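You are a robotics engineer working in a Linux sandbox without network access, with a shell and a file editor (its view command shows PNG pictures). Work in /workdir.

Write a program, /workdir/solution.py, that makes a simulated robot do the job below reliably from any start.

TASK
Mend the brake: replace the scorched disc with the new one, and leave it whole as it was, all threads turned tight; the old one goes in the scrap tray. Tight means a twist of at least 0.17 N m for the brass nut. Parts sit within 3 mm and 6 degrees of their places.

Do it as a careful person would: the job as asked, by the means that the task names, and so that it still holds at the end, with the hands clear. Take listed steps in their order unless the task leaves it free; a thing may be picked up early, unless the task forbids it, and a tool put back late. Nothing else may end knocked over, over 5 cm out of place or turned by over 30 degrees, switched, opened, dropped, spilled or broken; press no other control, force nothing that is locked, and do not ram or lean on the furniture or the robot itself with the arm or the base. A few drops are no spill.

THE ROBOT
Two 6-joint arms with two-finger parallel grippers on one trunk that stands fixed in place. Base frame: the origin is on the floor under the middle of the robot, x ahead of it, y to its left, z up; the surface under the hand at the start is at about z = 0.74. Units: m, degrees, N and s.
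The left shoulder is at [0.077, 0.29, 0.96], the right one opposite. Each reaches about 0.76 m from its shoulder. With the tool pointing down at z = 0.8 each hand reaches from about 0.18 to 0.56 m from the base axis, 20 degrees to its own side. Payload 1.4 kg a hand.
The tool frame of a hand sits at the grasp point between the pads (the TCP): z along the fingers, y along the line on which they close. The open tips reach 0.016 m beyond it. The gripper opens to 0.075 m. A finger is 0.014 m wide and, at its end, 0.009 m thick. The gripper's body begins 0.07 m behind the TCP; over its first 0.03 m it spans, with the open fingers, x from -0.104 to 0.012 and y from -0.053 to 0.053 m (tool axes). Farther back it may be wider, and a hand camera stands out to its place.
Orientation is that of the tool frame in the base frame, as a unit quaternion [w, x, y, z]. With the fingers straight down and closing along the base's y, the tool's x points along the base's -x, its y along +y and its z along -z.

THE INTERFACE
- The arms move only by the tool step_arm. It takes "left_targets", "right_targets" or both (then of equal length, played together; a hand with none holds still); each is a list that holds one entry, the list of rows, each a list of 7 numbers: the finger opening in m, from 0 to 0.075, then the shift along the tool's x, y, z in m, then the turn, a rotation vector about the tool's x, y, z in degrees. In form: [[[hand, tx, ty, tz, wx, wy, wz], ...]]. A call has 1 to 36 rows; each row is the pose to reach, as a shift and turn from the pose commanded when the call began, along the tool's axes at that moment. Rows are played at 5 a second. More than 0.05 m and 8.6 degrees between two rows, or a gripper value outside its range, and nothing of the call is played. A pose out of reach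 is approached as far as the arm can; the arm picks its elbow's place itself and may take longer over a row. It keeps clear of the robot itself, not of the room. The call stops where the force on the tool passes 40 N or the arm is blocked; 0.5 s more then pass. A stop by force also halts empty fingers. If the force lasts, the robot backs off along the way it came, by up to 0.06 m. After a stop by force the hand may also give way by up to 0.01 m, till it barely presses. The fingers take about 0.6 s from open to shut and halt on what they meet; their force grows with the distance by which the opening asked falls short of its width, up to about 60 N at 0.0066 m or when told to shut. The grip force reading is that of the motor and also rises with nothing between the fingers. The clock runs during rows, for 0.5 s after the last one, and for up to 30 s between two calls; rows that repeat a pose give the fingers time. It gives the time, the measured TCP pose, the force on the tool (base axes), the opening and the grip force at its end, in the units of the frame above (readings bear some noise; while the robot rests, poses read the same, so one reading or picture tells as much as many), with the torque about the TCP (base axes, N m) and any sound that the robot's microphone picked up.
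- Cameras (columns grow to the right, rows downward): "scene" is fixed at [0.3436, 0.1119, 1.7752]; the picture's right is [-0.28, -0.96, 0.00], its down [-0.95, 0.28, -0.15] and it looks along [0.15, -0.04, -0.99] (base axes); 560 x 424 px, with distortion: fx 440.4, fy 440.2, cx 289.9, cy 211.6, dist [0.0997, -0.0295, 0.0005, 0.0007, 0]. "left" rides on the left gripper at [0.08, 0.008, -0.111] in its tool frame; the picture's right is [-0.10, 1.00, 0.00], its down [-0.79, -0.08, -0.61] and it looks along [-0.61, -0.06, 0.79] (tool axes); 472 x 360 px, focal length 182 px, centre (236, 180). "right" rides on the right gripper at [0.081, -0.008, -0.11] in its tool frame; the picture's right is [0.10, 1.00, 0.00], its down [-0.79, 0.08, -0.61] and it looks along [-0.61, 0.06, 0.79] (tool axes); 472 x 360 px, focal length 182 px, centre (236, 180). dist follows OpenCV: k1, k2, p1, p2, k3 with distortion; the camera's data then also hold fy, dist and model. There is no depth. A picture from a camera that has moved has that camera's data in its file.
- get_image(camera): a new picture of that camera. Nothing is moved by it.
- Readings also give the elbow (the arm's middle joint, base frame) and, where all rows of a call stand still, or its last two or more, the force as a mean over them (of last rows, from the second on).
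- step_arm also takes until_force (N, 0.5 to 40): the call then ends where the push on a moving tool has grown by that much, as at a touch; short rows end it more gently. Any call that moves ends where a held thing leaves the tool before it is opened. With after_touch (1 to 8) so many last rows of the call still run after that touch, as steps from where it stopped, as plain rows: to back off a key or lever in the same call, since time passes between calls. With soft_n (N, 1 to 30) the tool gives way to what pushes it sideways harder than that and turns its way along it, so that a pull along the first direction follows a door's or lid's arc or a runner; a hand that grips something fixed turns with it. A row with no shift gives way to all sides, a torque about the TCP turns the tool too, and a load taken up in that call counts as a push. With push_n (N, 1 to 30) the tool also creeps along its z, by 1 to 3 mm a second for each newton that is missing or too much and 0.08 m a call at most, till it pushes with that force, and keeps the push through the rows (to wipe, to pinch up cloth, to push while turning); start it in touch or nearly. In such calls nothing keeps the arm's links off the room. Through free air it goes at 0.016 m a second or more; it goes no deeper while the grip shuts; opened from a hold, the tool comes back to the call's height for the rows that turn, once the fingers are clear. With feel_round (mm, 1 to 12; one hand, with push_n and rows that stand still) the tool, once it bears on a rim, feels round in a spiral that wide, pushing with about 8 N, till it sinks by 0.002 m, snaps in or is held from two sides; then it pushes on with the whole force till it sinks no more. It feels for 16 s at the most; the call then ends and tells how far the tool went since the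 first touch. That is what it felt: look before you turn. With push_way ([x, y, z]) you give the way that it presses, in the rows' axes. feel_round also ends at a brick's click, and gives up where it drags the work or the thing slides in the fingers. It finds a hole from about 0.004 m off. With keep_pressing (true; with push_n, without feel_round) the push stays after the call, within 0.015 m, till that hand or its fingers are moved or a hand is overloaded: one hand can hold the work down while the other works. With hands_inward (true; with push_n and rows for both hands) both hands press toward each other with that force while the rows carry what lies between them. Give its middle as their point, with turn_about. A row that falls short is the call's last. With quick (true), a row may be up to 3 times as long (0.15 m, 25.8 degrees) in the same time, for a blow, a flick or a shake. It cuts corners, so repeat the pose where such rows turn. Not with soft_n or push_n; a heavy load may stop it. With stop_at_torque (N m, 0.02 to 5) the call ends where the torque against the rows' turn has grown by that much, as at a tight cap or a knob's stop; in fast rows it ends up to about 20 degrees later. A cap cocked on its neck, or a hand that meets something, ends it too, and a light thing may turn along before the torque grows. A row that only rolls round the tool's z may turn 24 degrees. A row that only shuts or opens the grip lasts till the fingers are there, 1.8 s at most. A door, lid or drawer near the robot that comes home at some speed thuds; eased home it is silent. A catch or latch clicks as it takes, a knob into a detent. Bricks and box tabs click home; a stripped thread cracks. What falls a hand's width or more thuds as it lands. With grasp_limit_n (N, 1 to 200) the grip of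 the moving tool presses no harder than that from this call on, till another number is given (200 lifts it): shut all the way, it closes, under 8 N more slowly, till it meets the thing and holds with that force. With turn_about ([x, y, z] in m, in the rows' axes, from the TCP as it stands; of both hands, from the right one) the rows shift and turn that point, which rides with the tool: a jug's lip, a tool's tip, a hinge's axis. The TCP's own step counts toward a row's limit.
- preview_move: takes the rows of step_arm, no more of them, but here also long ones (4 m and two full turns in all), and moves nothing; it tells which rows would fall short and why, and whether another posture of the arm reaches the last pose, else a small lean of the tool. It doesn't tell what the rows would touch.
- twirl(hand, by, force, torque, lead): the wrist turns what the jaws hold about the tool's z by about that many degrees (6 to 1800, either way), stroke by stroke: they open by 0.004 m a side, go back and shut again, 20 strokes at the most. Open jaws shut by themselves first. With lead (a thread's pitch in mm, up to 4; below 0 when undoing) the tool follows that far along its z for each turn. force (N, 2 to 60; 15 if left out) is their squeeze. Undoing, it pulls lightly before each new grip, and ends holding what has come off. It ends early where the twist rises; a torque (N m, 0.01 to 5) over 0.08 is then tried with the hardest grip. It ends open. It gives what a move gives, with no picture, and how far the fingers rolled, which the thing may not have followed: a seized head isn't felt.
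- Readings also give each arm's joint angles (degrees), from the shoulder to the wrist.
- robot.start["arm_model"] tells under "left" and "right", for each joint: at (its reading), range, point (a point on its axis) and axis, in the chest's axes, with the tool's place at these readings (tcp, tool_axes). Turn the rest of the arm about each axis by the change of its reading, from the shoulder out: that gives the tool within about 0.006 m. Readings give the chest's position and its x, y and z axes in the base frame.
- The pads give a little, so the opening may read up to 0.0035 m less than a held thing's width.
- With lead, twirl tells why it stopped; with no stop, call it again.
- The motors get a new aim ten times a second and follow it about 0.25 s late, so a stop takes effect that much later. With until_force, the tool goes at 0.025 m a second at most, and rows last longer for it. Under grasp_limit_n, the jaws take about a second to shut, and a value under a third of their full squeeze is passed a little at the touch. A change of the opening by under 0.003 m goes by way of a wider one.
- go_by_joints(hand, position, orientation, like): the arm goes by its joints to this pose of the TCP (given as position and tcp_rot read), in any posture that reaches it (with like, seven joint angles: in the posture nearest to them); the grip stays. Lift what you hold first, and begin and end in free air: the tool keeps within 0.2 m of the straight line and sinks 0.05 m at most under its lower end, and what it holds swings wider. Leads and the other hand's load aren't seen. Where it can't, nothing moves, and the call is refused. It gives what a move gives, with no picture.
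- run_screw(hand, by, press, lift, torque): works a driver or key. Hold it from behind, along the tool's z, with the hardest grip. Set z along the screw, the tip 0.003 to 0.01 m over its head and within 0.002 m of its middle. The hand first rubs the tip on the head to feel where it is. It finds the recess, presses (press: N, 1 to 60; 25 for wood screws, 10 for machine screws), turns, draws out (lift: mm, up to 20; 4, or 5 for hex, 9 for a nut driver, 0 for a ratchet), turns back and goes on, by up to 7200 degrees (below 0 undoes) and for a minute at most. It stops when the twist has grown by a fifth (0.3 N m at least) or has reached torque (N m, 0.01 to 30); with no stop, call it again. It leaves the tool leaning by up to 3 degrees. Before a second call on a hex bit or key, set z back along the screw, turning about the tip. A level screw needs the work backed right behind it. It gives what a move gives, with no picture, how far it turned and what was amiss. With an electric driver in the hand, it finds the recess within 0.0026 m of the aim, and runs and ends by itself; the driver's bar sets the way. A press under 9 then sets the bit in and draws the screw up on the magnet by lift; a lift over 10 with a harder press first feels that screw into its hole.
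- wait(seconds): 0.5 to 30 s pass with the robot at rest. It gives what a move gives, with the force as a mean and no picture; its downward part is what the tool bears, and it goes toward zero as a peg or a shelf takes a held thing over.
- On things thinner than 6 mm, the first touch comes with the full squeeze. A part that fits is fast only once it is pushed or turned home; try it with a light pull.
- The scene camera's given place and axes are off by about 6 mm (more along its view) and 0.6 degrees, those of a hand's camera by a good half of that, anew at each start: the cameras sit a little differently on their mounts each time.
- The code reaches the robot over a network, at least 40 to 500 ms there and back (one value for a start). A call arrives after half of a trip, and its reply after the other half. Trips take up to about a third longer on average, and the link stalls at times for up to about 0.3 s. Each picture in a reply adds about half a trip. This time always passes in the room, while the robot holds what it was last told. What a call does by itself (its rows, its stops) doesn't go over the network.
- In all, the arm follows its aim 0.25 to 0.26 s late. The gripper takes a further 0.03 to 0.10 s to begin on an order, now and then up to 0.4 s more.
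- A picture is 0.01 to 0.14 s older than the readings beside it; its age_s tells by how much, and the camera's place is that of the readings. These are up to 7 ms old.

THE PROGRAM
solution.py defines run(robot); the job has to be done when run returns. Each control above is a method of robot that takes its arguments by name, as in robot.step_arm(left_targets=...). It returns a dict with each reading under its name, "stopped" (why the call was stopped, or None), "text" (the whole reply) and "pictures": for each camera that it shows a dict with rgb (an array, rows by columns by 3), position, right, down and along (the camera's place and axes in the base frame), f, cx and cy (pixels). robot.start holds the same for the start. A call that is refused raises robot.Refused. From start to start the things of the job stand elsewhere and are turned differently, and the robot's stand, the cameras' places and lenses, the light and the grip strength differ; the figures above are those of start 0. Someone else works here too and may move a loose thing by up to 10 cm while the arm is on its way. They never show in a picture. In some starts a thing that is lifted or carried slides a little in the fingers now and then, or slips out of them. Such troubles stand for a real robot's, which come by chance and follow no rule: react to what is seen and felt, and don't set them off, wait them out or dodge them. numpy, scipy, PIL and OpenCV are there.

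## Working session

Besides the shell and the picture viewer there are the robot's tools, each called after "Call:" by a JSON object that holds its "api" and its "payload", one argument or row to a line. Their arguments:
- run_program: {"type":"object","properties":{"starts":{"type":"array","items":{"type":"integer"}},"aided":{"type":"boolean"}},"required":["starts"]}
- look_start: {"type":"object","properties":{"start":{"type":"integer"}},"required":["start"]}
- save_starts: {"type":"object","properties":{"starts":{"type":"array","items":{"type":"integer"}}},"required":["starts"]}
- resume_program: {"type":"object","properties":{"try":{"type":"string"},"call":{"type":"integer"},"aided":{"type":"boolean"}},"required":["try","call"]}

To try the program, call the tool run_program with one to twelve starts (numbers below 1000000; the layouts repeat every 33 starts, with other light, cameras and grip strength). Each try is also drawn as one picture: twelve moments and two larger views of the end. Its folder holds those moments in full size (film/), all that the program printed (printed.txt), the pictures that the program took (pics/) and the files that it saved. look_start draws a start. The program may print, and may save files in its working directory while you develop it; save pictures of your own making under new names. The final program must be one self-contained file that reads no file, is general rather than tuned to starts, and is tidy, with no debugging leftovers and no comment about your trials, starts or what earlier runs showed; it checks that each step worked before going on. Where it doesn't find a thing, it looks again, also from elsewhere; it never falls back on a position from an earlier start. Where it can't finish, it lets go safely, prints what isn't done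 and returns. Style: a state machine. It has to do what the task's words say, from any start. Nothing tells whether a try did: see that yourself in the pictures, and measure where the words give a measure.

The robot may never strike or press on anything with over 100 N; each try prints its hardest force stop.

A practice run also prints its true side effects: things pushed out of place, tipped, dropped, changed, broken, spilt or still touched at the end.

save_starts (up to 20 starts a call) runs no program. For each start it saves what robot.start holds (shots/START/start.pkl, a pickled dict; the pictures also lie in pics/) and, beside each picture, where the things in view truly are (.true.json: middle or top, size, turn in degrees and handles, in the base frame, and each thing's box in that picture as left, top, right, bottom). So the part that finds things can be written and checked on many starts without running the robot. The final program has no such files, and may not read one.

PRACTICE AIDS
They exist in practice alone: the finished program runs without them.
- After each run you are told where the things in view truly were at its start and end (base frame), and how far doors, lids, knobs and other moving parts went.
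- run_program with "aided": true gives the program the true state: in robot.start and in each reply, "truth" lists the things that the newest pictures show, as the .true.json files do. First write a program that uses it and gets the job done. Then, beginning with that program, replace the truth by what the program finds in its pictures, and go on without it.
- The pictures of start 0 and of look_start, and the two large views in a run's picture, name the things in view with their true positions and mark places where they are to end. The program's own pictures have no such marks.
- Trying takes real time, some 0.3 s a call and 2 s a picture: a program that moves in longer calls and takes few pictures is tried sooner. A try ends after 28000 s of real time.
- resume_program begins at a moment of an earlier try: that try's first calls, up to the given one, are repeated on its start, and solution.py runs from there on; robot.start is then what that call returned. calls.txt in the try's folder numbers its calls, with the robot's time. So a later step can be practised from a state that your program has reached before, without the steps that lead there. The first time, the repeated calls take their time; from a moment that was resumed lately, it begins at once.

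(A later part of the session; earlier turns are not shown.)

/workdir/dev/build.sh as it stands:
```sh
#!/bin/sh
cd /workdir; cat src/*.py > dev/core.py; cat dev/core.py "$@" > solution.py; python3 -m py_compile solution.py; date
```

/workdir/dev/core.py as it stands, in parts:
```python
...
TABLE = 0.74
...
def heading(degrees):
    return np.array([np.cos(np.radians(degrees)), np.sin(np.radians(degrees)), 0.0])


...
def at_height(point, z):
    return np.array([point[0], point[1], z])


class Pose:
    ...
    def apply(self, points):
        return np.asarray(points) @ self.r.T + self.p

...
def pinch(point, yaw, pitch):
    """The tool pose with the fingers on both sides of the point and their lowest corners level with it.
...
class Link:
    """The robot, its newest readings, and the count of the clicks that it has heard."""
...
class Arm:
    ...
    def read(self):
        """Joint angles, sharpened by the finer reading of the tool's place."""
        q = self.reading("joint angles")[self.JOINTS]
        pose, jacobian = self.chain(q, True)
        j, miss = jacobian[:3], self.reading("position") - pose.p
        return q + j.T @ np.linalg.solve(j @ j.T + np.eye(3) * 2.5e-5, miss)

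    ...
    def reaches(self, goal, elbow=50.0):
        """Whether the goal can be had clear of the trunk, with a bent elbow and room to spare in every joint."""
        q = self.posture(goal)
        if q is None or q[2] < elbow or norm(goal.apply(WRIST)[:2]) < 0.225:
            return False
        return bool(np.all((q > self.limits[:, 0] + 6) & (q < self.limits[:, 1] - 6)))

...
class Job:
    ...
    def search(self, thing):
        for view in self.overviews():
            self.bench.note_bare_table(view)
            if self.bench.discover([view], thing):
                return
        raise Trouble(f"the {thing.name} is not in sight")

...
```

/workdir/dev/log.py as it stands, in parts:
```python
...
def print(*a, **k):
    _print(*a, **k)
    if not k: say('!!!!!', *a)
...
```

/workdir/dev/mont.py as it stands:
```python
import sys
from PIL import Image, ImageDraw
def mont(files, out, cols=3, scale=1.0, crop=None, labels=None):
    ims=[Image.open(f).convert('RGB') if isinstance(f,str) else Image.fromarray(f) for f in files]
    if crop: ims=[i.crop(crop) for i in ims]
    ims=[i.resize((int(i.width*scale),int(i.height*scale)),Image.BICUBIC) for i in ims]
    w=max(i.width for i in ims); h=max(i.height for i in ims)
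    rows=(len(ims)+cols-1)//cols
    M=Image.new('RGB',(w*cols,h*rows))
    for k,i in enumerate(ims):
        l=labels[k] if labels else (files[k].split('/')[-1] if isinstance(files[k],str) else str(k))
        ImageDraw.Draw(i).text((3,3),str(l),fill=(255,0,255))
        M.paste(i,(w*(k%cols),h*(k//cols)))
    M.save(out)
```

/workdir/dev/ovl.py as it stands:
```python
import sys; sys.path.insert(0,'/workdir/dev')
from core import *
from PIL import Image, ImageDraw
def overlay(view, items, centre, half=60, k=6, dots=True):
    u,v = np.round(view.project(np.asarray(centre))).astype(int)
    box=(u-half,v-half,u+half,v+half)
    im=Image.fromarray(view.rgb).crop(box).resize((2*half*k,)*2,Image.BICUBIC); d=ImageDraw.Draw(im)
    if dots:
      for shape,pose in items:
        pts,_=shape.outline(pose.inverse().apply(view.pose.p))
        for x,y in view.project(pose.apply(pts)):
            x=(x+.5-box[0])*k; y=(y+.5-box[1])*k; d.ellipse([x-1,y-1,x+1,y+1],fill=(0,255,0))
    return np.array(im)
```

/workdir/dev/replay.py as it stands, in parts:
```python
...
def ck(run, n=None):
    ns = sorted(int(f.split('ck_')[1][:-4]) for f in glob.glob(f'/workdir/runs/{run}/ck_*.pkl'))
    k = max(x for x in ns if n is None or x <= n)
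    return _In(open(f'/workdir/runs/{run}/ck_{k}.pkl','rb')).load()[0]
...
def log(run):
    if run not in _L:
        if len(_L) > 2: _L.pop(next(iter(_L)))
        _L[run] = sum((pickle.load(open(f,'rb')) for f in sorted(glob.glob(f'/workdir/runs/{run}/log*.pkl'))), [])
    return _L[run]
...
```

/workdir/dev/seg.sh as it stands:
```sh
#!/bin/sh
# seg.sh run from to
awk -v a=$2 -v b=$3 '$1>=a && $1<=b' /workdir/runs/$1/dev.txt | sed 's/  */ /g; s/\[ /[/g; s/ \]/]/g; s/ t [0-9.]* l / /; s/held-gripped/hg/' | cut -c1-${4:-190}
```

```bash
cd /workdir; dev/seg.sh 031_start339 597 603 260; dev/seg.sh 031_start344 222 262 150 | grep -v "views_round\|trim<" | head -44
```

```text
597 tighten<tighten [461.7 175.5 815.3] y4 [-1.6 -1.1 -2.3 -0.2 0.5 1.1] F [2.1, -1.2, 11.5] Mz 0.19 op 0.022 54.2 
598 tighten<tighten [461.5 175.9 815.2] y-0 [-1.8 -0.9 -2.3 -0.4 0.4 1.4] F [1.6, -2.2, 11.0] Mz 0.28 op 0.022 53.6 
599 tighten<tighten [461.6 175.8 815.1] y-5 [-1.6 -1.4 -2.4 -0.4 0.4 1.8] F [2.7, -1.0, 10.6] Mz 0.35 op 0.022 54.2 
600 ease<tighten [462.1 175.9 816.7] y-5 [0.4 0.1 1.6 -0. -0.2 -0.1] F [-2.0, 0.4, 4.9] Mz 0.08 op 0.022 54.0 
601 >> step_arm left hand out of reach, approached as far as the arm can: row 1 (row 1: the arm can't take that pose from this posture; short by 0.0 m and 3.0 degrees)
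601 grip<leave<tighten [463. 176.9 817.8] y-5 F [1.1, 0.0, 0.1] Mz 0.0 op 0.0442 0.0 
602 withdraw<leave [461.6 175.1 844.5] y-5 [-1.4 -1.8 -1.1 -0.8 -2.5 -0.2] F [3.8, -0.4, -2.3] Mz -0.02 op 0.0442 0.0 
602 ===== tighten nut real 2239
603 stand_round<tighten [458.1 243.9 837.4] y28 [-6.3 1.1 -5.6 0.2 0.3 0.8] F [-1.7, -0.8, 1.7] Mz -0.07 op 0.0442 0.0 
222 take<take_off [400.8 166.8 805.] y-60 [0.7 -0.7 0.8 0.1 -0.2 -0.2] F [0.0, 0.2, 1.7] Mz -0.01 op 0.0598 0.1 
223 see brake ok q [0.51] 403.1 161.0 739.7 y-0.2 t0.2
224 grip<take<take_off [400.6 166.5 804.9] y-60 F [-0.4, -0.3, 4.0] Mz -0.02 op 0.0413 50.2 
225 >> step_arm stopped in row 10 (left hand): the held thing left the tool; the commanded pose is now the measured one
225 !!!!! take_off: the left arm was stopped: stopped in row 10 (left hand): the held thing left the tool; the commanded pose is now the measured one
226 grip<recover<attempt [400.6 166.7 823.2] y-60 F [0.3, -0.3, -0.1] Mz -0.01 op 0.0 34.6 rise 18.3
227 grip<let_go<recover [400.4 166.3 823.2] y-60 F [-0.1, -0.4, 0.3] Mz 0.02 op 0.0518 0.1 rise 18.3
228 withdraw<recover [400.9 166.1 845.] y-60 [0.5 -0.2 0.4 0. 0.1 0.] F [0.3, 0.2, -2.4] Mz 0.0 op 0.0518 0.0 
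229 limber<recover [422.2 166.8 867.1] y-57 [-3.5 1.1 -2.4 0.2 0.3 0.2] F [-0.4, -0.5, -2.4] Mz -0.03 op 0.0518 0.0 
230 limber<recover [401.6 165.5 844.] y-61 [0.7 -0.6 -1.1 -0.2 -0.2 -0.] F [0.5, 0.3, 1.9] Mz 0.01 op 0.0518 0.1 
230 ===== hunt end plate real 919
238 hunt end plate True 4 views 252 fits [0.67 0.67 0.68 0.68 0.68 0.68] 402.7 162.6 779.8 y-0.2 t0.4
238 regain end plate upset True fitted False
238 ===== stand_up end plate real 943
238 stance left [-32. 24.] awk 0
238 stance left [-32. 24.] awk 0
239 take<pass_on [395.8 166.7 835.8] y-32 [-1.4 0.9 0.5 0.1 0. -0.3] F [-0.5, 0.9, 2.4] Mz -0.09 op 0.0521 0.1 
240 see end plate ok q [0.62] 403.2 162.2 779.0 y0.4 t0.4
240 stance left [-37. 24.] awk 0
241 take<pass_on [398.9 166.3 816.4] y-37 [0.7 0.3 -0.2 0.3 -0. 0.3] F [-0.7, -0.4, 2.9] Mz 0.07 op 0.0521 0.2 
242 see end plate ok q [0.6] 403.1 161.8 778.8 y0.0 t0.4
243 take<pass_on [399.2 165.9 804.8] y-37 [1.1 0.2 0.5 -0. -0. -0.2] F [0.2, 0.4, 2.7] Mz 0.06 op 0.0521 0.1 
244 see end plate ok q [0.6] 403.3 161.6 778.9 y17.7 t0.2
245 grip<take<pass_on [398.9 165.6 804.7] y-37 F [-0.8, -0.2, 2.9] Mz 0.07 op 0.0414 49.8 
246 take<pass_on [397.2 165.7 820.8] y-37 [-1.7 0.1 -1.8 0.2 0.6 -0.3] F [0.1, -0.4, -4.2] Mz 0.02 op 0.0414 49.7 rise 16.4
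247 withdraw<take [396. 166.5 849.6] y-37 [-1.3 0.8 -1.9 0.2 0.7 0.] F [0.7, -0.1, -3.2] Mz 0.02 op 0.0414 49.9 rise 45.1
248 truth P 402 161 832 y-90 t1 | O 405 160 774 y-90
248 load end plate q [0.56 0.56] 400.1 162.8 823.7 y16.9 t1.4 hg [0.1 -0.1 -0.1 0. -0.1 -0.5]
248 landing [0.414 0.424 0.74] yaw 19 pitch 24 tilt 0
249 put<park [404.6 420.5 799.5] y19 [-3.6 -1.6 -6.3 -0.7 1.3 0.1] F [0.0, 0.3, 0.6] Mz -0.06 op 0.0414 49.8 
250 truth D 423 61 744 y-16 | P 413 417 782 y-33 t2 | N 424 287 753 y-19
250 load end plate q [0.51 0.52] 409.8 422.1 773.5 y74.7 t1.5 hg [0.1 0. -0.1 0.1 -0. 0.6]
250 landing [0.414 0.424 0.74] yaw 19 pitch 24 tilt 0
251 set_down<put [405.4 420.4 769.] y19 [-2.8 -1.7 -2.8 -0.4 0.8 -0.1] F [0.7, 1.5, 0.4] Mz -0.01 op 0.0414 49.7 
253 set_down<put [405.7 420.6 766.5] y19 [-2.6 -1.5 2.7 -0.3 0.8 -0.1] F [-1.6, -1.2, 5.7] Mz 0.11 op 0.0414 50.0 
254 grip<let_go<set_down [405.6 421. 767.1] y19 F [0.2, 0.5, 0.5] Mz -0.02 op 0.0523 0.1 
255 set_down<put [409.1 422.3 802.7] y19 [3.5 1.4 0.6 0.2 -0.6 0.] F [0.4, -0.3, -2.0] Mz 0.04 op 0.0523 0.0 
256 grip<set_down<put [409.6 421.4 802.7] y19 F [0.6, -0.2, -2.6] Mz 0.03 op 0.0603 0.0 
257 truth P 415 417 749 y-33
257 see end plate ok q [0.73] 411.3 422.8 740.8 y55.9 t0.9
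257 ===== take_off collar real 992
258 take<take_off [399.9 166.6 828.8] y-61 [-0. -0.2 0.2 0.2 -0.2 -0.3] F [1.3, -0.5, 1.8] Mz 0.06 op 0.0464 0.1 
259 truth C 405 160 784 y-90
259 see brake ok q [0.67] 402.9 161.7 739.7 y-0.4 t0.2
```

```bash
cd /workdir; diff -r src_bak_2350 src; dev/build.sh dev/log.py; ls runs | tail -3; for r in runs/02[589]_* runs/031_*; do grep -m1 -o "B 555 [0-9-]* " $r/dev.txt | sed "s|^|$r |"; done
```

```text
diff -r src_bak_2350/e_bench.py src/e_bench.py
121,123c121,124
<         ahead = 0.15 * thing.radius * heading(bearing(spot - view.pose.p))
<         guesses = [standing(view.slid(spot + way * ahead, lift, top / 2), turned)
<                    for way, lift in ((-1, 0), (0, -0.012), (1, 0)) for turned in thing.turns()]
---
>         ahead, aside = (thing.radius * heading(bearing(spot - view.pose.p) + angle) for angle in (0, 90))
>         starts = ((-0.15 * ahead, 0), (0, -0.012), (0.15 * ahead, 0), (-0.3 * aside, -0.006), (0.3 * aside, -0.006))
>         guesses = [standing(view.slid(spot + shift, lift, top / 2), turned)
>                    for shift, lift in starts for turned in thing.turns()]
diff -r src_bak_2350/g_nuts.py src/g_nuts.py
7c7
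<     SEAT_TORQUE, LEAST_TORQUE, TIGHT_TORQUE = 0.1, 0.21, 0.26
---
>     SEAT_TORQUE, JAM_TORQUE, LEAST_TORQUE, TIGHT_TORQUE = 0.1, 0.2, 0.21, 0.26
104a105
>         self.hand.limber()
150c151
<         """Screw the nut down till it bears on the plate."""
---
>         """Screw the nut down till it bears on the plate; the last strokes go slowly and end at a slight twist."""
153,154c154,157
<             way = (5, 30, 12) if self.nut.rise - self.travel < 0.0008 else (self.step, self.RUN_GRIP, 5)
<             stopped = self.stroke(self.low, *way, stop_at_torque=self.SEAT_TORQUE)
---
>             if self.nut.rise - self.travel < 0.0008:
>                 stopped = self.stroke(self.low, 5, 30, 12, stop_at_torque=self.SEAT_TORQUE)
>             else:
>                 stopped = self.stroke(self.low, self.step, self.RUN_GRIP, 5, stop_at_torque=self.JAM_TORQUE)
157a161,162
>             if stopped:
>                 self.leave()
diff -r src_bak_2350/h_job.py src/h_job.py
100a101
>         brake.pose = None
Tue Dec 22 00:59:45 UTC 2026
031_start343
031_start344
031_start345
runs/028_start310 B 555 160 
runs/028_start313 B 555 160 
runs/028_start315 B 555 160 
runs/028_start320 B 555 110 
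runs/029_start326 B 555 210 
runs/031_start343 B 555 160 
```

Call:
{"api": "run_program", "payload": {
  "starts": [343,315,332,376,346,348,353,359],
  "aided": true
}}

```text
start 343: the program ran to its end; ended at 1719 s after 695 calls; force stops 0; side effects: none; picture: runs/032_start343/film.png
truly, at the start (base frame, m): new disc middle [0.446, 0.166, 0.744], turned -5.0 degrees; end plate middle [0.555, 0.16, 0.788], turned -90.0 degrees; brass nut middle [0.594, 0.16, 0.798], turned -90.0 degrees; brass nut middle [0.536, 0.194, 0.798], turned -90.0 degrees; brass nut middle [0.536, 0.126, 0.798], turned -90.0 degrees; scrap tray top [0.498, -0.026, 0.744], turned 106.0 degrees; scrap tray middle [0.498, -0.026, 0.754], turned 106.0 degrees; brake body middle [0.555, 0.16, 0.767], turned -90.0 degrees
truly, at the end (base frame, m): end plate middle [0.556, 0.162, 0.788], turned -88.0 degrees; brass nut middle [0.594, 0.164, 0.798], turned -65.0 degrees; brass nut middle [0.535, 0.196, 0.798], turned 19.0 degrees; brass nut middle [0.537, 0.128, 0.798], turned -16.0 degrees; scorched disc middle [0.498, -0.024, 0.748], turned -68.0 degrees; scrap tray top [0.498, -0.026, 0.744], turned 106.0 degrees; steel cycloid disc middle [0.484, -0.399, 0.744], turned -55.0 degrees; bronze cycloid disc middle [0.485, -0.499, 0.744], turned -75.0 degrees; brake body middle [0.555, 0.163, 0.767], turned -89.0 degrees; output flange middle [0.585, -0.38, 0.769], turned -80.0 degrees; eccentric cam middle [0.575, -0.45, 0.744], turned 20.0 degrees; eccentric cam middle [0.575, -0.51, 0.744], turned -50.0 degrees
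The brake is mended.

start 315: the program ran to its end; ended at 1753 s after 712 calls; force stops 0; side effects: none; picture: runs/032_start315/film.png
truly, at the start (base frame, m): new disc middle [0.586, 0.032, 0.744], turned -54.0 degrees; end plate middle [0.555, 0.16, 0.788], turned -90.0 degrees; brass nut middle [0.594, 0.16, 0.798], turned -90.0 degrees; brass nut middle [0.536, 0.194, 0.798], turned -90.0 degrees; brass nut middle [0.536, 0.126, 0.798], turned -90.0 degrees; scrap tray top [0.501, -0.12, 0.744], turned -87.0 degrees; brake body middle [0.555, 0.16, 0.767], turned -90.0 degrees; scrap tray middle [0.501, -0.12, 0.754], turned -87.0 degrees
truly, at the end (base frame, m): end plate middle [0.555, 0.161, 0.788], turned -92.0 degrees; brass nut middle [0.594, 0.159, 0.798], turned -68.0 degrees; brass nut middle [0.537, 0.195, 0.798], turned 22.0 degrees; brass nut middle [0.534, 0.127, 0.798], turned -46.0 degrees; scorched disc middle [0.503, -0.116, 0.748], turned -78.0 degrees; scrap tray top [0.501, -0.12, 0.744], turned -87.0 degrees; bronze cycloid disc middle [0.485, -0.499, 0.744], turned -75.0 degrees; brake body middle [0.555, 0.161, 0.767], turned -92.0 degrees; output flange middle [0.585, -0.38, 0.769], turned -80.0 degrees; eccentric cam middle [0.575, -0.51, 0.744], turned -50.0 degrees
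unscrew: the fingers do not come round the nut
unscrew: the fingers do not come round the nut
unscrew: the fingers do not come round the nut
The brake is mended.

start 332: the program ran to its end; ended at 1740 s after 700 calls; force stops 0; side effects: none; picture: runs/032_start332/film.png
truly, at the start (base frame, m): new disc middle [0.551, -0.043, 0.744], turned -157.0 degrees; end plate middle [0.505, 0.06, 0.788], turned -90.0 degrees; brass nut middle [0.544, 0.06, 0.798], turned -90.0 degrees; brass nut middle [0.486, 0.094, 0.798], turned -90.0 degrees; brass nut middle [0.486, 0.026, 0.798], turned -90.0 degrees; scrap tray top [0.483, -0.165, 0.744], turned -166.0 degrees; scrap tray middle [0.483, -0.165, 0.754], turned -166.0 degrees; brake body middle [0.505, 0.06, 0.767], turned -90.0 degrees; steel cycloid disc middle [0.434, -0.499, 0.744], turned -55.0 degrees
truly, at the end (base frame, m): end plate middle [0.506, 0.062, 0.788], turned -92.0 degrees; brass nut middle [0.544, 0.061, 0.798], turned -78.0 degrees; brass nut middle [0.487, 0.096, 0.798], turned 6.0 degrees; brass nut middle [0.485, 0.029, 0.798], turned -28.0 degrees; scorched disc middle [0.483, -0.165, 0.748], turned -97.0 degrees; scrap tray top [0.483, -0.165, 0.744], turned -166.0 degrees; steel cycloid disc middle [0.434, -0.499, 0.744], turned -55.0 degrees; bronze cycloid disc middle [0.434, -0.599, 0.744], turned -75.0 degrees; output flange middle [0.535, -0.48, 0.769], turned -80.0 degrees; brake body middle [0.505, 0.062, 0.767], turned -92.0 degrees; eccentric cam middle [0.525, -0.55, 0.744], turned 20.0 degrees; eccentric cam middle [0.525, -0.61, 0.744], turned -50.0 degrees; scrap tray middle [0.483, -0.165, 0.754], turned -166.0 degrees
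truly, parts that move: door lever turns from 0 (shut) to 40 (open) degrees: -0 at the start, -0 to -0 on the way, -0 at the end
The brake is mended.

start 376: the program ran to its end; ended at 1025 s after 270 calls; force stops 0; side effects: none; picture: runs/032_start376/film.png
truly, at the start (base frame, m): new disc middle [0.446, 0.166, 0.744], turned -5.0 degrees; end plate middle [0.555, 0.16, 0.788], turned -90.0 degrees; brass nut middle [0.594, 0.16, 0.798], turned -90.0 degrees; brass nut middle [0.536, 0.194, 0.798], turned -90.0 degrees; brass nut middle [0.536, 0.126, 0.798], turned -90.0 degrees; scrap tray top [0.498, -0.026, 0.744], turned 106.0 degrees; brake body middle [0.555, 0.16, 0.767], turned -90.0 degrees; scrap tray middle [0.498, -0.026, 0.754], turned 106.0 degrees
truly, at the end (base frame, m): new disc middle [0.446, 0.166, 0.744], turned -5.0 degrees; end plate middle [0.556, 0.159, 0.788], turned -92.0 degrees; brass nut middle [0.684, 0.069, 0.752], turned 146.0 degrees; brass nut middle [0.481, 0.254, 0.753], turned -40.0 degrees; brass nut middle [0.524, 0.289, 0.753], turned -78.0 degrees; scrap tray top [0.498, -0.026, 0.744], turned 106.0 degrees; steel cycloid disc middle [0.484, -0.399, 0.744], turned -55.0 degrees; bronze cycloid disc middle [0.485, -0.499, 0.744], turned -75.0 degrees; brake body middle [0.556, 0.16, 0.767], turned -92.0 degrees; output flange middle [0.585, -0.38, 0.769], turned -80.0 degrees; eccentric cam middle [0.575, -0.51, 0.744], turned -50.0 degrees
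unscrew: the left arm was stopped: stopped in row 10 (left hand): the held thing left the tool; the commanded pose is now the measured one
stand_up: the nut is out of reach
stand_up: the nut is out of reach
stand_up: the nut is out of reach
stand_up: the nut is out of reach
stand_up: the nut is out of reach
stand_up: the nut is out of reach
stand_up: the nut is out of reach
Not done: stand up: nut; take off: end plate; take off: collar; scrap: scorched disc; fit: new disc; start: nut; run down: nut; start: nut; run down: nut; start: nut; run down: nut; tighten: nut; tighten: nut; tighten: nut; check tray: scorched disc; inspect: brake

start 346: the program ran to its end; ended at 2293 s after 784 calls; force stops 0; side effects: none; picture: runs/032_start346/film.png
truly, at the start (base frame, m): new disc middle [0.64, 0.056, 0.744], turned -151.0 degrees; end plate middle [0.555, 0.16, 0.788], turned -90.0 degrees; brass nut middle [0.594, 0.16, 0.798], turned -90.0 degrees; brass nut middle [0.536, 0.194, 0.798], turned -90.0 degrees; brass nut middle [0.536, 0.126, 0.798], turned -90.0 degrees; scrap tray top [0.541, -0.152, 0.744], turned -72.0 degrees; brake body middle [0.555, 0.16, 0.767], turned -90.0 degrees; scrap tray middle [0.541, -0.152, 0.754], turned -72.0 degrees
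truly, at the end (base frame, m): end plate middle [0.557, 0.159, 0.788], turned -92.0 degrees; brass nut middle [0.596, 0.158, 0.798], turned -88.0 degrees; brass nut middle [0.539, 0.194, 0.798], turned 16.0 degrees; brass nut middle [0.536, 0.127, 0.798], turned -40.0 degrees; scorched disc middle [0.541, -0.153, 0.748], turned -85.0 degrees; scrap tray top [0.541, -0.152, 0.744], turned -72.0 degrees; steel cycloid disc middle [0.484, -0.399, 0.744], turned -55.0 degrees; bronze cycloid disc middle [0.485, -0.499, 0.744], turned -75.0 degrees; brake body middle [0.557, 0.159, 0.767], turned -92.0 degrees; output flange middle [0.585, -0.38, 0.769], turned -80.0 degrees; eccentric cam middle [0.575, -0.45, 0.744], turned 20.0 degrees; eccentric cam middle [0.575, -0.51, 0.744], turned -50.0 degrees
truly, parts that move: door lever turns from 0 (shut) to 40 (open) degrees: -0 at the start, -0 to -0 on the way, -0 at the end
take_off: the left arm was stopped: stopped in row 6 (left hand): the held thing left the tool; the commanded pose is now the measured one
The brake is mended.

start 348: the program ran to its end; ended at 1704 s after 679 calls; force stops 0; side effects: none; picture: runs/032_start348/film.png
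truly, at the start (base frame, m): new disc middle [0.586, 0.032, 0.744], turned -54.0 degrees; end plate middle [0.555, 0.16, 0.788], turned -90.0 degrees; brass nut middle [0.594, 0.16, 0.798], turned -90.0 degrees; brass nut middle [0.536, 0.194, 0.798], turned -90.0 degrees; brass nut middle [0.536, 0.126, 0.798], turned -90.0 degrees; scrap tray top [0.501, -0.12, 0.744], turned -87.0 degrees; brake body middle [0.555, 0.16, 0.767], turned -90.0 degrees; scrap tray middle [0.501, -0.12, 0.754], turned -87.0 degrees
truly, at the end (base frame, m): end plate middle [0.556, 0.161, 0.788], turned -91.0 degrees; brass nut middle [0.595, 0.16, 0.798], turned -88.0 degrees; brass nut middle [0.537, 0.195, 0.798], turned 3.0 degrees; brass nut middle [0.536, 0.128, 0.798], turned 23.0 degrees; scorched disc middle [0.502, -0.118, 0.748], turned -78.0 degrees; scrap tray top [0.501, -0.12, 0.744], turned -87.0 degrees; steel cycloid disc middle [0.484, -0.399, 0.744], turned -55.0 degrees; bronze cycloid disc middle [0.485, -0.499, 0.744], turned -75.0 degrees; brake body middle [0.556, 0.161, 0.767], turned -91.0 degrees; output flange middle [0.585, -0.38, 0.769], turned -80.0 degrees; eccentric cam middle [0.575, -0.45, 0.744], turned 20.0 degrees; eccentric cam middle [0.575, -0.51, 0.744], turned -50.0 degrees
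unscrew: the fingers do not come round the nut
The brake is mended.

start 353: the program ran to its end; ended at 1989 s after 816 calls; force stops 0; side effects: none; picture: runs/032_start353/film.png
truly, at the start (base frame, m): new disc middle [0.475, -0.017, 0.744], turned -156.0 degrees; end plate middle [0.555, 0.11, 0.788], turned -90.0 degrees; brass nut middle [0.594, 0.11, 0.798], turned -90.0 degrees; brass nut middle [0.536, 0.144, 0.798], turned -90.0 degrees; brass nut middle [0.536, 0.076, 0.798], turned -90.0 degrees; scrap tray top [0.582, -0.203, 0.744], turned -82.0 degrees; brake body middle [0.555, 0.11, 0.767], turned -90.0 degrees; scrap tray middle [0.582, -0.203, 0.754], turned -82.0 degrees; steel cycloid disc middle [0.484, -0.449, 0.744], turned -55.0 degrees
truly, at the end (base frame, m): end plate middle [0.557, 0.111, 0.788], turned -92.0 degrees; brass nut middle [0.596, 0.11, 0.798], turned -78.0 degrees; brass nut middle [0.538, 0.146, 0.798], turned 9.0 degrees; brass nut middle [0.536, 0.078, 0.798], turned -51.0 degrees; scorched disc middle [0.584, -0.204, 0.748], turned -96.0 degrees; scrap tray top [0.582, -0.203, 0.744], turned -82.0 degrees; steel cycloid disc middle [0.484, -0.449, 0.744], turned -55.0 degrees; bronze cycloid disc middle [0.485, -0.549, 0.744], turned -75.0 degrees; brake body middle [0.557, 0.111, 0.767], turned -92.0 degrees; output flange middle [0.585, -0.43, 0.769], turned -80.0 degrees; eccentric cam middle [0.575, -0.5, 0.744], turned 20.0 degrees; eccentric cam middle [0.575, -0.56, 0.744], turned -50.0 degrees
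fit: the left arm was stopped: stopped in row 10 (left hand): the held thing left the tool; the commanded pose is now the measured one
tighten: the left arm was stopped: stopped in row 5 (left hand): the arm was blocked; the commanded pose is now the measured one
The brake is mended.

start 359: the program ran to its end; ended at 1865 s after 713 calls; force stops 0; side effects: none; picture: runs/032_start359/film.png
truly, at the start (base frame, m): new disc middle [0.561, 0.056, 0.744], turned 152.0 degrees; end plate middle [0.555, 0.21, 0.788], turned -90.0 degrees; brass nut middle [0.594, 0.21, 0.798], turned -90.0 degrees; brass nut middle [0.536, 0.244, 0.798], turned -90.0 degrees; brass nut middle [0.536, 0.176, 0.798], turned -90.0 degrees; scrap tray top [0.601, -0.064, 0.744], turned -101.0 degrees; brake body middle [0.555, 0.21, 0.767], turned -90.0 degrees; scrap tray middle [0.601, -0.064, 0.754], turned -101.0 degrees; steel cycloid disc middle [0.484, -0.349, 0.744], turned -55.0 degrees
truly, at the end (base frame, m): end plate middle [0.555, 0.21, 0.788], turned -90.0 degrees; brass nut middle [0.594, 0.21, 0.798], turned -95.0 degrees; brass nut middle [0.536, 0.244, 0.798], turned 20.0 degrees; brass nut middle [0.536, 0.176, 0.798], turned 17.0 degrees; scorched disc middle [0.599, -0.065, 0.748], turned -84.0 degrees; scrap tray top [0.601, -0.064, 0.744], turned -101.0 degrees; bronze cycloid disc middle [0.485, -0.449, 0.744], turned -75.0 degrees; steel cycloid disc middle [0.484, -0.349, 0.744], turned -55.0 degrees; brake body middle [0.555, 0.21, 0.767], turned -90.0 degrees; eccentric cam middle [0.575, -0.46, 0.744], turned -50.0 degrees; output flange middle [0.585, -0.33, 0.769], turned -80.0 degrees; reducer base middle [0.545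, -0.6, 0.761], turned -90.0 degrees
truly, parts that move: door lever turns from 0 (shut) to 40 (open) degrees: -0 at the start, -0 to -0 on the way, -0 at the end
The brake is mended.
```

```bash
cd /workdir; n=$(grep -m1 "!!!!!" runs/032_start376/dev.txt | cut -d' ' -f1); dev/seg.sh 032_start376 $((n-5)) $((n+24)) 170 | grep -v "views_round"; echo; n=$(grep "!!!!! tighten" runs/032_start353/dev.txt | cut -d' ' -f1);  dev/seg.sh 032_start353 $((n-8)) $((n+1)) 170
```

```text
236 stand_round<undo [588.5 171.5 821.5] y-79 [-1.4 0.5 1.1 -0. -0.1 0.3] F [-9.4, -0.6, -0.4] Mz 0.08 op 0.0437 0.1 
237 truth N 595 158 804 y178
237 see brake ok q [0.64] 552.2 163.8 740.0 y-1.4 t0.3
237 sits nut q 0.83 rise 5.8 tilt 0.0 count 5.8
238 seize<stroke [590. 172.3 821.4] y-79 [0.1 1.3 1.1 0.3 -0.1 -0.2] F [2.4, 0.7, 6.0] Mz -0.02 op 0.0226 25.5 
239 stroke<undo [586.3 157. 823.5] y51 [0.2 0.7 2.9 -0. -0.3 -0.] F [-8.9, 4.0, 1.4] Mz -0.04 op 0.0226 25.4 
240 grip<comes_off<undo [586.2 157. 823.6] y50 F [-8.1, 5.3, -0.6] Mz -0.04 op 0.0226 31.1 
241 >> step_arm stopped in row 10 (left hand): the held thing left the tool; the commanded pose is now the measured one
241 !!!!! unscrew: the left arm was stopped: stopped in row 10 (left hand): the held thing left the tool; the commanded pose is now the measured one
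242 grip<recover<attempt [587.2 156.7 847.] y51 F [0.0, -0.1, 0.8] Mz -0.04 op 0.0 19.2 rise 29.4
243 grip<let_go<recover [586.9 156.5 846.9] y51 F [-1.5, 0.3, -0.9] Mz 0.0 op 0.0363 0.1 rise 29.3
244 withdraw<recover [587.1 156.4 846.9] y51 [0.1 -0. 0.1 -0. -0. -0.] F [-1.4, 1.6, -0.4] Mz -0.01 op 0.0363 0.0 
245 limber<recover [610.6 169.2 877.9] y54 [-1.2 -1.8 -3.7 -0.2 0.3 -0.4] F [0.1, -0.4, -2.0] Mz -0.06 op 0.0363 0.2 
246 limber<recover [585.7 159. 845.5] y51 [-1.3 2.6 -1.5 0.7 0.6 0.5] F [-1.8, 1.0, 0.8] Mz 0.04 op 0.0363 0.1 
246 ===== hunt nut real 1193
248 truth N 684 69 752 y146 t90 | N 481 254 753 y-40
250 truth D 446 166 744 y-5
254 hunt nut True 4 views 336 fits [0.79 0.79 0.79 0.79 0.79 0.8] 685.1 86.0 751.9 y56.3 t91.4
262 hunt nut True 4 views 336 fits [0.74 0.74 0.74 0.74 0.74 0.74] 685.8 86.3 751.8 y59.7 t91.4
262 regain nut upset True fitted False
262 ===== stand_up nut real 1257
262 stance left None None
262 stance right None None
262 stance left None None
262 stance right None None
262 !!!!! stand_up: the nut is out of reach
263 withdraw<recover [531.1 142.7 857.7] y-99 [2.4 1.3 0.2 -0.2 -0.2 0.2] F [-4.0, 1.6, -1.3] Mz 0.03 op 0.0752 0.1 
263 ===== stand_up nut real 1334
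263 stance left None None
263 stance right None None
263 stance left None None
263 stance right None None
263 !!!!! stand_up: the nut is out of reach
264 withdraw<recover [531.1 142.7 856.6] y-99 [0.1 0. -1. -0.1 0.1 -0.1] F [-2.8, 0.4, 0.0] Mz 0.03 op 0.0752 0.0 
264 ===== stand_up nut real 1395
264 stance left None None
264 stance right None None
264 stance left None None
264 stance right None None
264 !!!!! stand_up: the nut is out of reach
265 withdraw<recover [531.1 142.9 855.9] y-99 [0. 0.1 -0.8 -0. 0.1 0.] F [-1.9, 0.6, 0.6] Mz 0.0 op 0.0752 0.0 
265 ===== stand_up nut real 1467
265 stance left None None
265 stance right None None
265 stance left None None
265 stance right None None
265 !!!!! stand_up: the nut is out of reach

786 grip<leave<tighten [527.4 150. 811.3] y-6 F [-1.5, 1.4, 4.5] Mz 0.1 op 0.0445 0.1 
787 withdraw<leave [525.8 151.6 841.7] y-6 [-1.6 1.5 -4. 0.1 0.2 -0.2] F [0.3, 0.4, -1.8] Mz 0.04 op 0.0443 0.0 
787 ===== tighten nut real 3444
788 stand_round<tighten [579.3 111.4 837.1] y15 [-3.4 -0.2 -4.8 -0.1 0.7 -0.5] F [-0.6, 0.0, 2.6] Mz -0.05 op 0.0443 0.0 
789 truth N 538 145 798 y9 | B 557 111 767 y-92
789 see brake ok q [0.63] 551.3 115.5 739.7 y-0.6 t0.2
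789 sits nut q 0.65 rise -0.2 tilt 0.0 count 0.0
790 stand_round<tighten [579.6 112.1 813.7] y15 [-2.8 -0.6 -3.6 -0.1 0.5 -0.2] F [0.3, -0.3, 0.7] Mz -0.08 op 0.0443 0.0 
791 see brake ok q [0.63] 550.9 115.2 740.0 y-0.7 t0.3
791 sits nut q 0.61 rise 0.0 tilt 0.0 count 0.0
792 trim<stand_round [581.8 112.1 818.1] y16 [-0.3 -0.3 0.5 0. 0. -0.1] F [-1.7, 1.2, -3.1] Mz -0.03 op 0.0443 0.0 
793 tighten<tighten [580.5 113.5 813.5] y6 [-1.3 -0.3 -4.1 0.1 0.4 0.1] F [5.4, -3.3, -1.3] Mz 0.07 op 0.0443 0.1 
794 >> step_arm stops so far: 1 | stopped in row 5 (left hand): the arm was blocked; the commanded pose is now the measured one
794 !!!!! tighten: the left arm was stopped: stopped in row 5 (left hand): the arm was blocked; the commanded pose is now the measured one
795 >> step_arm stops so far: 1
795 grip<recover<attempt [579.1 112.9 811.8] y6 F [-2.4, 1.2, 0.3] Mz 0.03 op 0.0343 0.1 
```

```bash
cd /workdir; for n in $(grep "!!!!!" runs/032_start315/dev.txt | cut -d' ' -f1); do dev/seg.sh 032_start315 $((n-6)) $n 150 | grep -v "truth\|sits\|see brake"; done; ls runs/032_start376/pics | tail -n 32 | grep png | tr '\n' ' '
```

```text
190 seize<stroke [575.9 167.1 818.7] y-80 [0.7 -1.1 -0.2 -0. 0.2 -0.2] F [2.2, -1.3, 5.5] Mz 0.06 op 0.0229 20.7 
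191 stroke<undo [572.6 156.7 820.5] y50 [0.8 1.2 1.2 0.2 0.1 -0.] F [-5.7, 3.9, -0.1] Mz -0.08 op 0.0229 20.9 
192 stand_round<undo [574.7 167.5 820.8] y-80 [-0.5 -0.7 1.9 0.1 -0.2 -0.1] F [-9.4, 0.5, -0.8] Mz 0.06 op 0.0439 0.1 
194 trim<stand_round [574.8 167.5 820.9] y-80 [-0. -0.2 2.6 0.1 -0.1 -0.1] F [-7.1, 1.1, 0.5] Mz 0.07 op 0.0439 0.0 
195 trim<stand_round [574.3 167.5 815.1] y-80 [-0.5 -0.3 -3.2 0. 0.1 -0.1] F [1.8, -0.7, 2.2] Mz 0.11 op 0.0439 0.0 
196 trim<stand_round [582.8 165.8 834.3] y-80 [8. -2. 16. -0.4 -1.9 -0.2] F [7.3, 0.0, 0.2] Mz 0.04 op 0.0439 0.0 
196 !!!!! unscrew: the fingers do not come round the nut
224 seize<stroke [576.4 167.1 821.9] y-80 [0.6 -0.8 2. -0.1 0.1 0.] F [7.7, -1.8, 3.9] Mz 0.0 op 0.0224 25.0 
225 stroke<undo [573.4 156.6 822.4] y50 [1. 1.3 2. 0.3 0.1 -0.2] F [1.1, -0.3, 4.1] Mz -0.05 op 0.0224 24.7 
226 stand_round<undo [576.6 168.1 818.7] y-80 [0.8 0.1 -1.7 0.1 -0.1 0.2] F [-5.5, 0.3, -1.0] Mz 0.08 op 0.0436 0.1 
228 trim<stand_round [576.5 167.5 824.1] y-80 [1.1 0.3 3.5 -0. -0.2 -0.] F [-2.0, 0.1, -3.5] Mz 0.07 op 0.0436 0.0 
229 trim<stand_round [574.9 167.2 818.1] y-80 [-0.4 -0. -2.6 -0.2 0.2 0.] F [-4.9, 0.8, -0.3] Mz -0.01 op 0.0436 0.1 
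230 trim<stand_round [578.8 166.6 827.8] y-80 [3.4 -0.6 7.1 -0.2 -0.7 0.1] F [-2.2, 1.0, -2.5] Mz -0.02 op 0.0436 0.1 
230 !!!!! unscrew: the fingers do not come round the nut
253 seize<stroke [575.1 167.2 820.9] y-75 [-0.3 -0.1 -0.6 0.1 0. 0.2] F [1.1, -0.3, 2.6] Mz -0.03 op 0.0231 21.8 
254 stroke<undo [570.1 163.4 821.8] y-19 [-0.6 0.4 0.1 -0.3 0.3 0.2] F [6.0, -0.2, -1.2] Mz -0.08 op 0.0231 21.0 
255 stand_round<undo [574.9 168.4 824.] y-75 [-0.5 1.2 2.3 -0.1 -0. -0.] F [-10.2, 1.0, -0.3] Mz 0.02 op 0.0444 0.0 
257 trim<stand_round [573.5 167.9 819.] y-75 [-1.1 0.8 -2.6 0. 0.4 0.1] F [0.9, 0.1, 1.0] Mz -0.05 op 0.0444 0.0 
258 trim<stand_round [579.1 166.9 828.1] y-75 [4.5 -0.2 6.5 -0.3 -1.1 0.1] F [-1.5, 1.2, -2.2] Mz -0.03 op 0.0444 0.1 
259 trim<stand_round [570.1 168.1 815.6] y-75 [-4.5 1.1 -6. 0.2 1.6 0.] F [-7.3, 1.8, -0.6] Mz -0.04 op 0.0444 0.2 
259 !!!!! unscrew: the fingers do not come round the nut
706 limber<leave [581.9 184.3 875.8] y-4 [-5.9 2.1 -9.2 0.2 0.3 0.3] F [-1.4, 0.3, -2.4] Mz -0.07 op 0.0445 0.0 
707 limber<leave [564.6 162.8 838.9] y-9 [3.3 -1.2 -2.8 -0.4 -1.1 0.1] F [0.7, 0.6, 2.6] Mz 0.03 op 0.0445 0.0 
707 ===== check_tray scorched disc real 2991
708 check_tray<attempt [441.4 -78.7 840.2] y-45 [-3.8 -1.7 -4.8 0.3 0.1 -0.3] F [-7.4, 6.5, -1.3] Mz 0.04 op 0.075 0.0 
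709 see scrap tray ok q [0.86] 483.8 -119.5 743.5 y3.8 t0.5
709 see scorched disc ok q [0.97] 486.1 -115.9 746.4 y15.3 t0.1
709 ===== inspect brake real 2996
710 inspect<attempt [532.7 168.1 864.4] y-16 [0.5 4.2 -2.1 -0. -0.1 0.3] F [-7.4, 0.5, -0.9] Mz 0.05 op 0.075 0.1 
711 ===== finish brake real 3002
712 rest<finish [259.5 298.3 978.7] y-0 [-0.5 -1.6 -2.3 0.1 -0.6 -0.3] F [1.7, -1.0, 2.2] Mz 0.04 op 0.075 0.0 
712 !!!!! The brake is mended.
249_left.png 254_left.png 259_left.png 264_left.png 268_left.png 273_left.png 277_left.png 281_left.png 293_left.png 295_left.png 297_left.png 299_left.png 302_left.png 304_left.png 306_left.png 308_left.png 
```

```bash
cd /workdir/dev; export OMP_NUM_THREADS=1; cat > t_drop.py <<'E'
import glob,re
import numpy as np
out={}
n=0
for d in sorted(glob.glob('/workdir/runs/0[23]*_start*')):
    try: lines=open(d+'/dev.txt').read().split('\n')
    except: continue
    n+=1; armed=False
    for l in lines:
        if '!!!!!' in l and 'left the tool' in l: armed=True
        m=re.search(r' hunt ([a-z ]+) (True|False).*\] +(\S+) (\S+) (\S+) y\S+ t(\S+)',l)
        if m and armed:
            armed=False; x,y=float(m[3]),float(m[4]); out.setdefault(m[1],set()).add((round(min(np.hypot(x-77,y-290),np.hypot(x-77,y+290))),d[-3:]))
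print(n)
for k,v in out.items(): print(k,sorted(v))
from replay import *
J=ck('032_start376'); A=J.left; 
class R: start=log('032_start376')[0][2]
A.link=Link(R)
print(A.limits.T, A.mount.p)
for pitch in (40,48,52,56,60):
    row=[]
    for elbow in (50,28,21,12,6):
        rs=[r for r in np.arange(0.5,0.72,0.002) if A.reaches(pinch(at_height(A.points[0]+r*heading(-18),0.744),-18,pitch),elbow)]
        row.append(round(max(rs),3))
    t=pinch(np.array([0.6,0.1,0.744]),-18,pitch)
    print(pitch,row,'bulk over table %.0f'%((t.apply(A.bulk)[:,2].min()-TABLE)*1000),'cam',round((t.apply(A.mount.p)[2]-TABLE)*1000))
E
python3 t_drop.py
```

```text
61
scorched disc [(302, '300'), (390, '318'), (489, '300')]
nut [(241, '302'), (320, '311'), (320, '323'), (345, '324'), (368, '306'), (376, '324'), (414, '300'), (424, '324'), (426, '342'), (432, '316'), (456, '300'), (476, '338'), (491, '318'), (492, '318'), (641, '376')]
end plate [(305, '342'), (349, '311'), (350, '344'), (370, '328'), (373, '324'), (501, '346')]
collar [(497, '317')]
new disc [(424, '338'), (461, '329'), (481, '353')]
[[-148.  -20.    2.  -88.    2. -118.]
 [ 173.  118.  163.   88.  178.  118.]] [ 0.0762  0.0089 -0.1107]
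40 [np.float64(0.638), np.float64(0.66), np.float64(0.662), np.float64(0.664), np.float64(0.664)] bulk over table 40 cam 57
48 [np.float64(0.668), np.float64(0.69), np.float64(0.692), np.float64(0.694), np.float64(0.694)] bulk over table 19 cam 37
52 [np.float64(0.682), np.float64(0.704), np.float64(0.706), np.float64(0.708), np.float64(0.708)] bulk over table 9 cam 27
56 [np.float64(0.694), np.float64(0.716), np.float64(0.718), np.float64(0.718), np.float64(0.718)] bulk over table -2 cam 17
60 [np.float64(0.704), np.float64(0.718), np.float64(0.718), np.float64(0.718), np.float64(0.718)] bulk over table -12 cam 7
```

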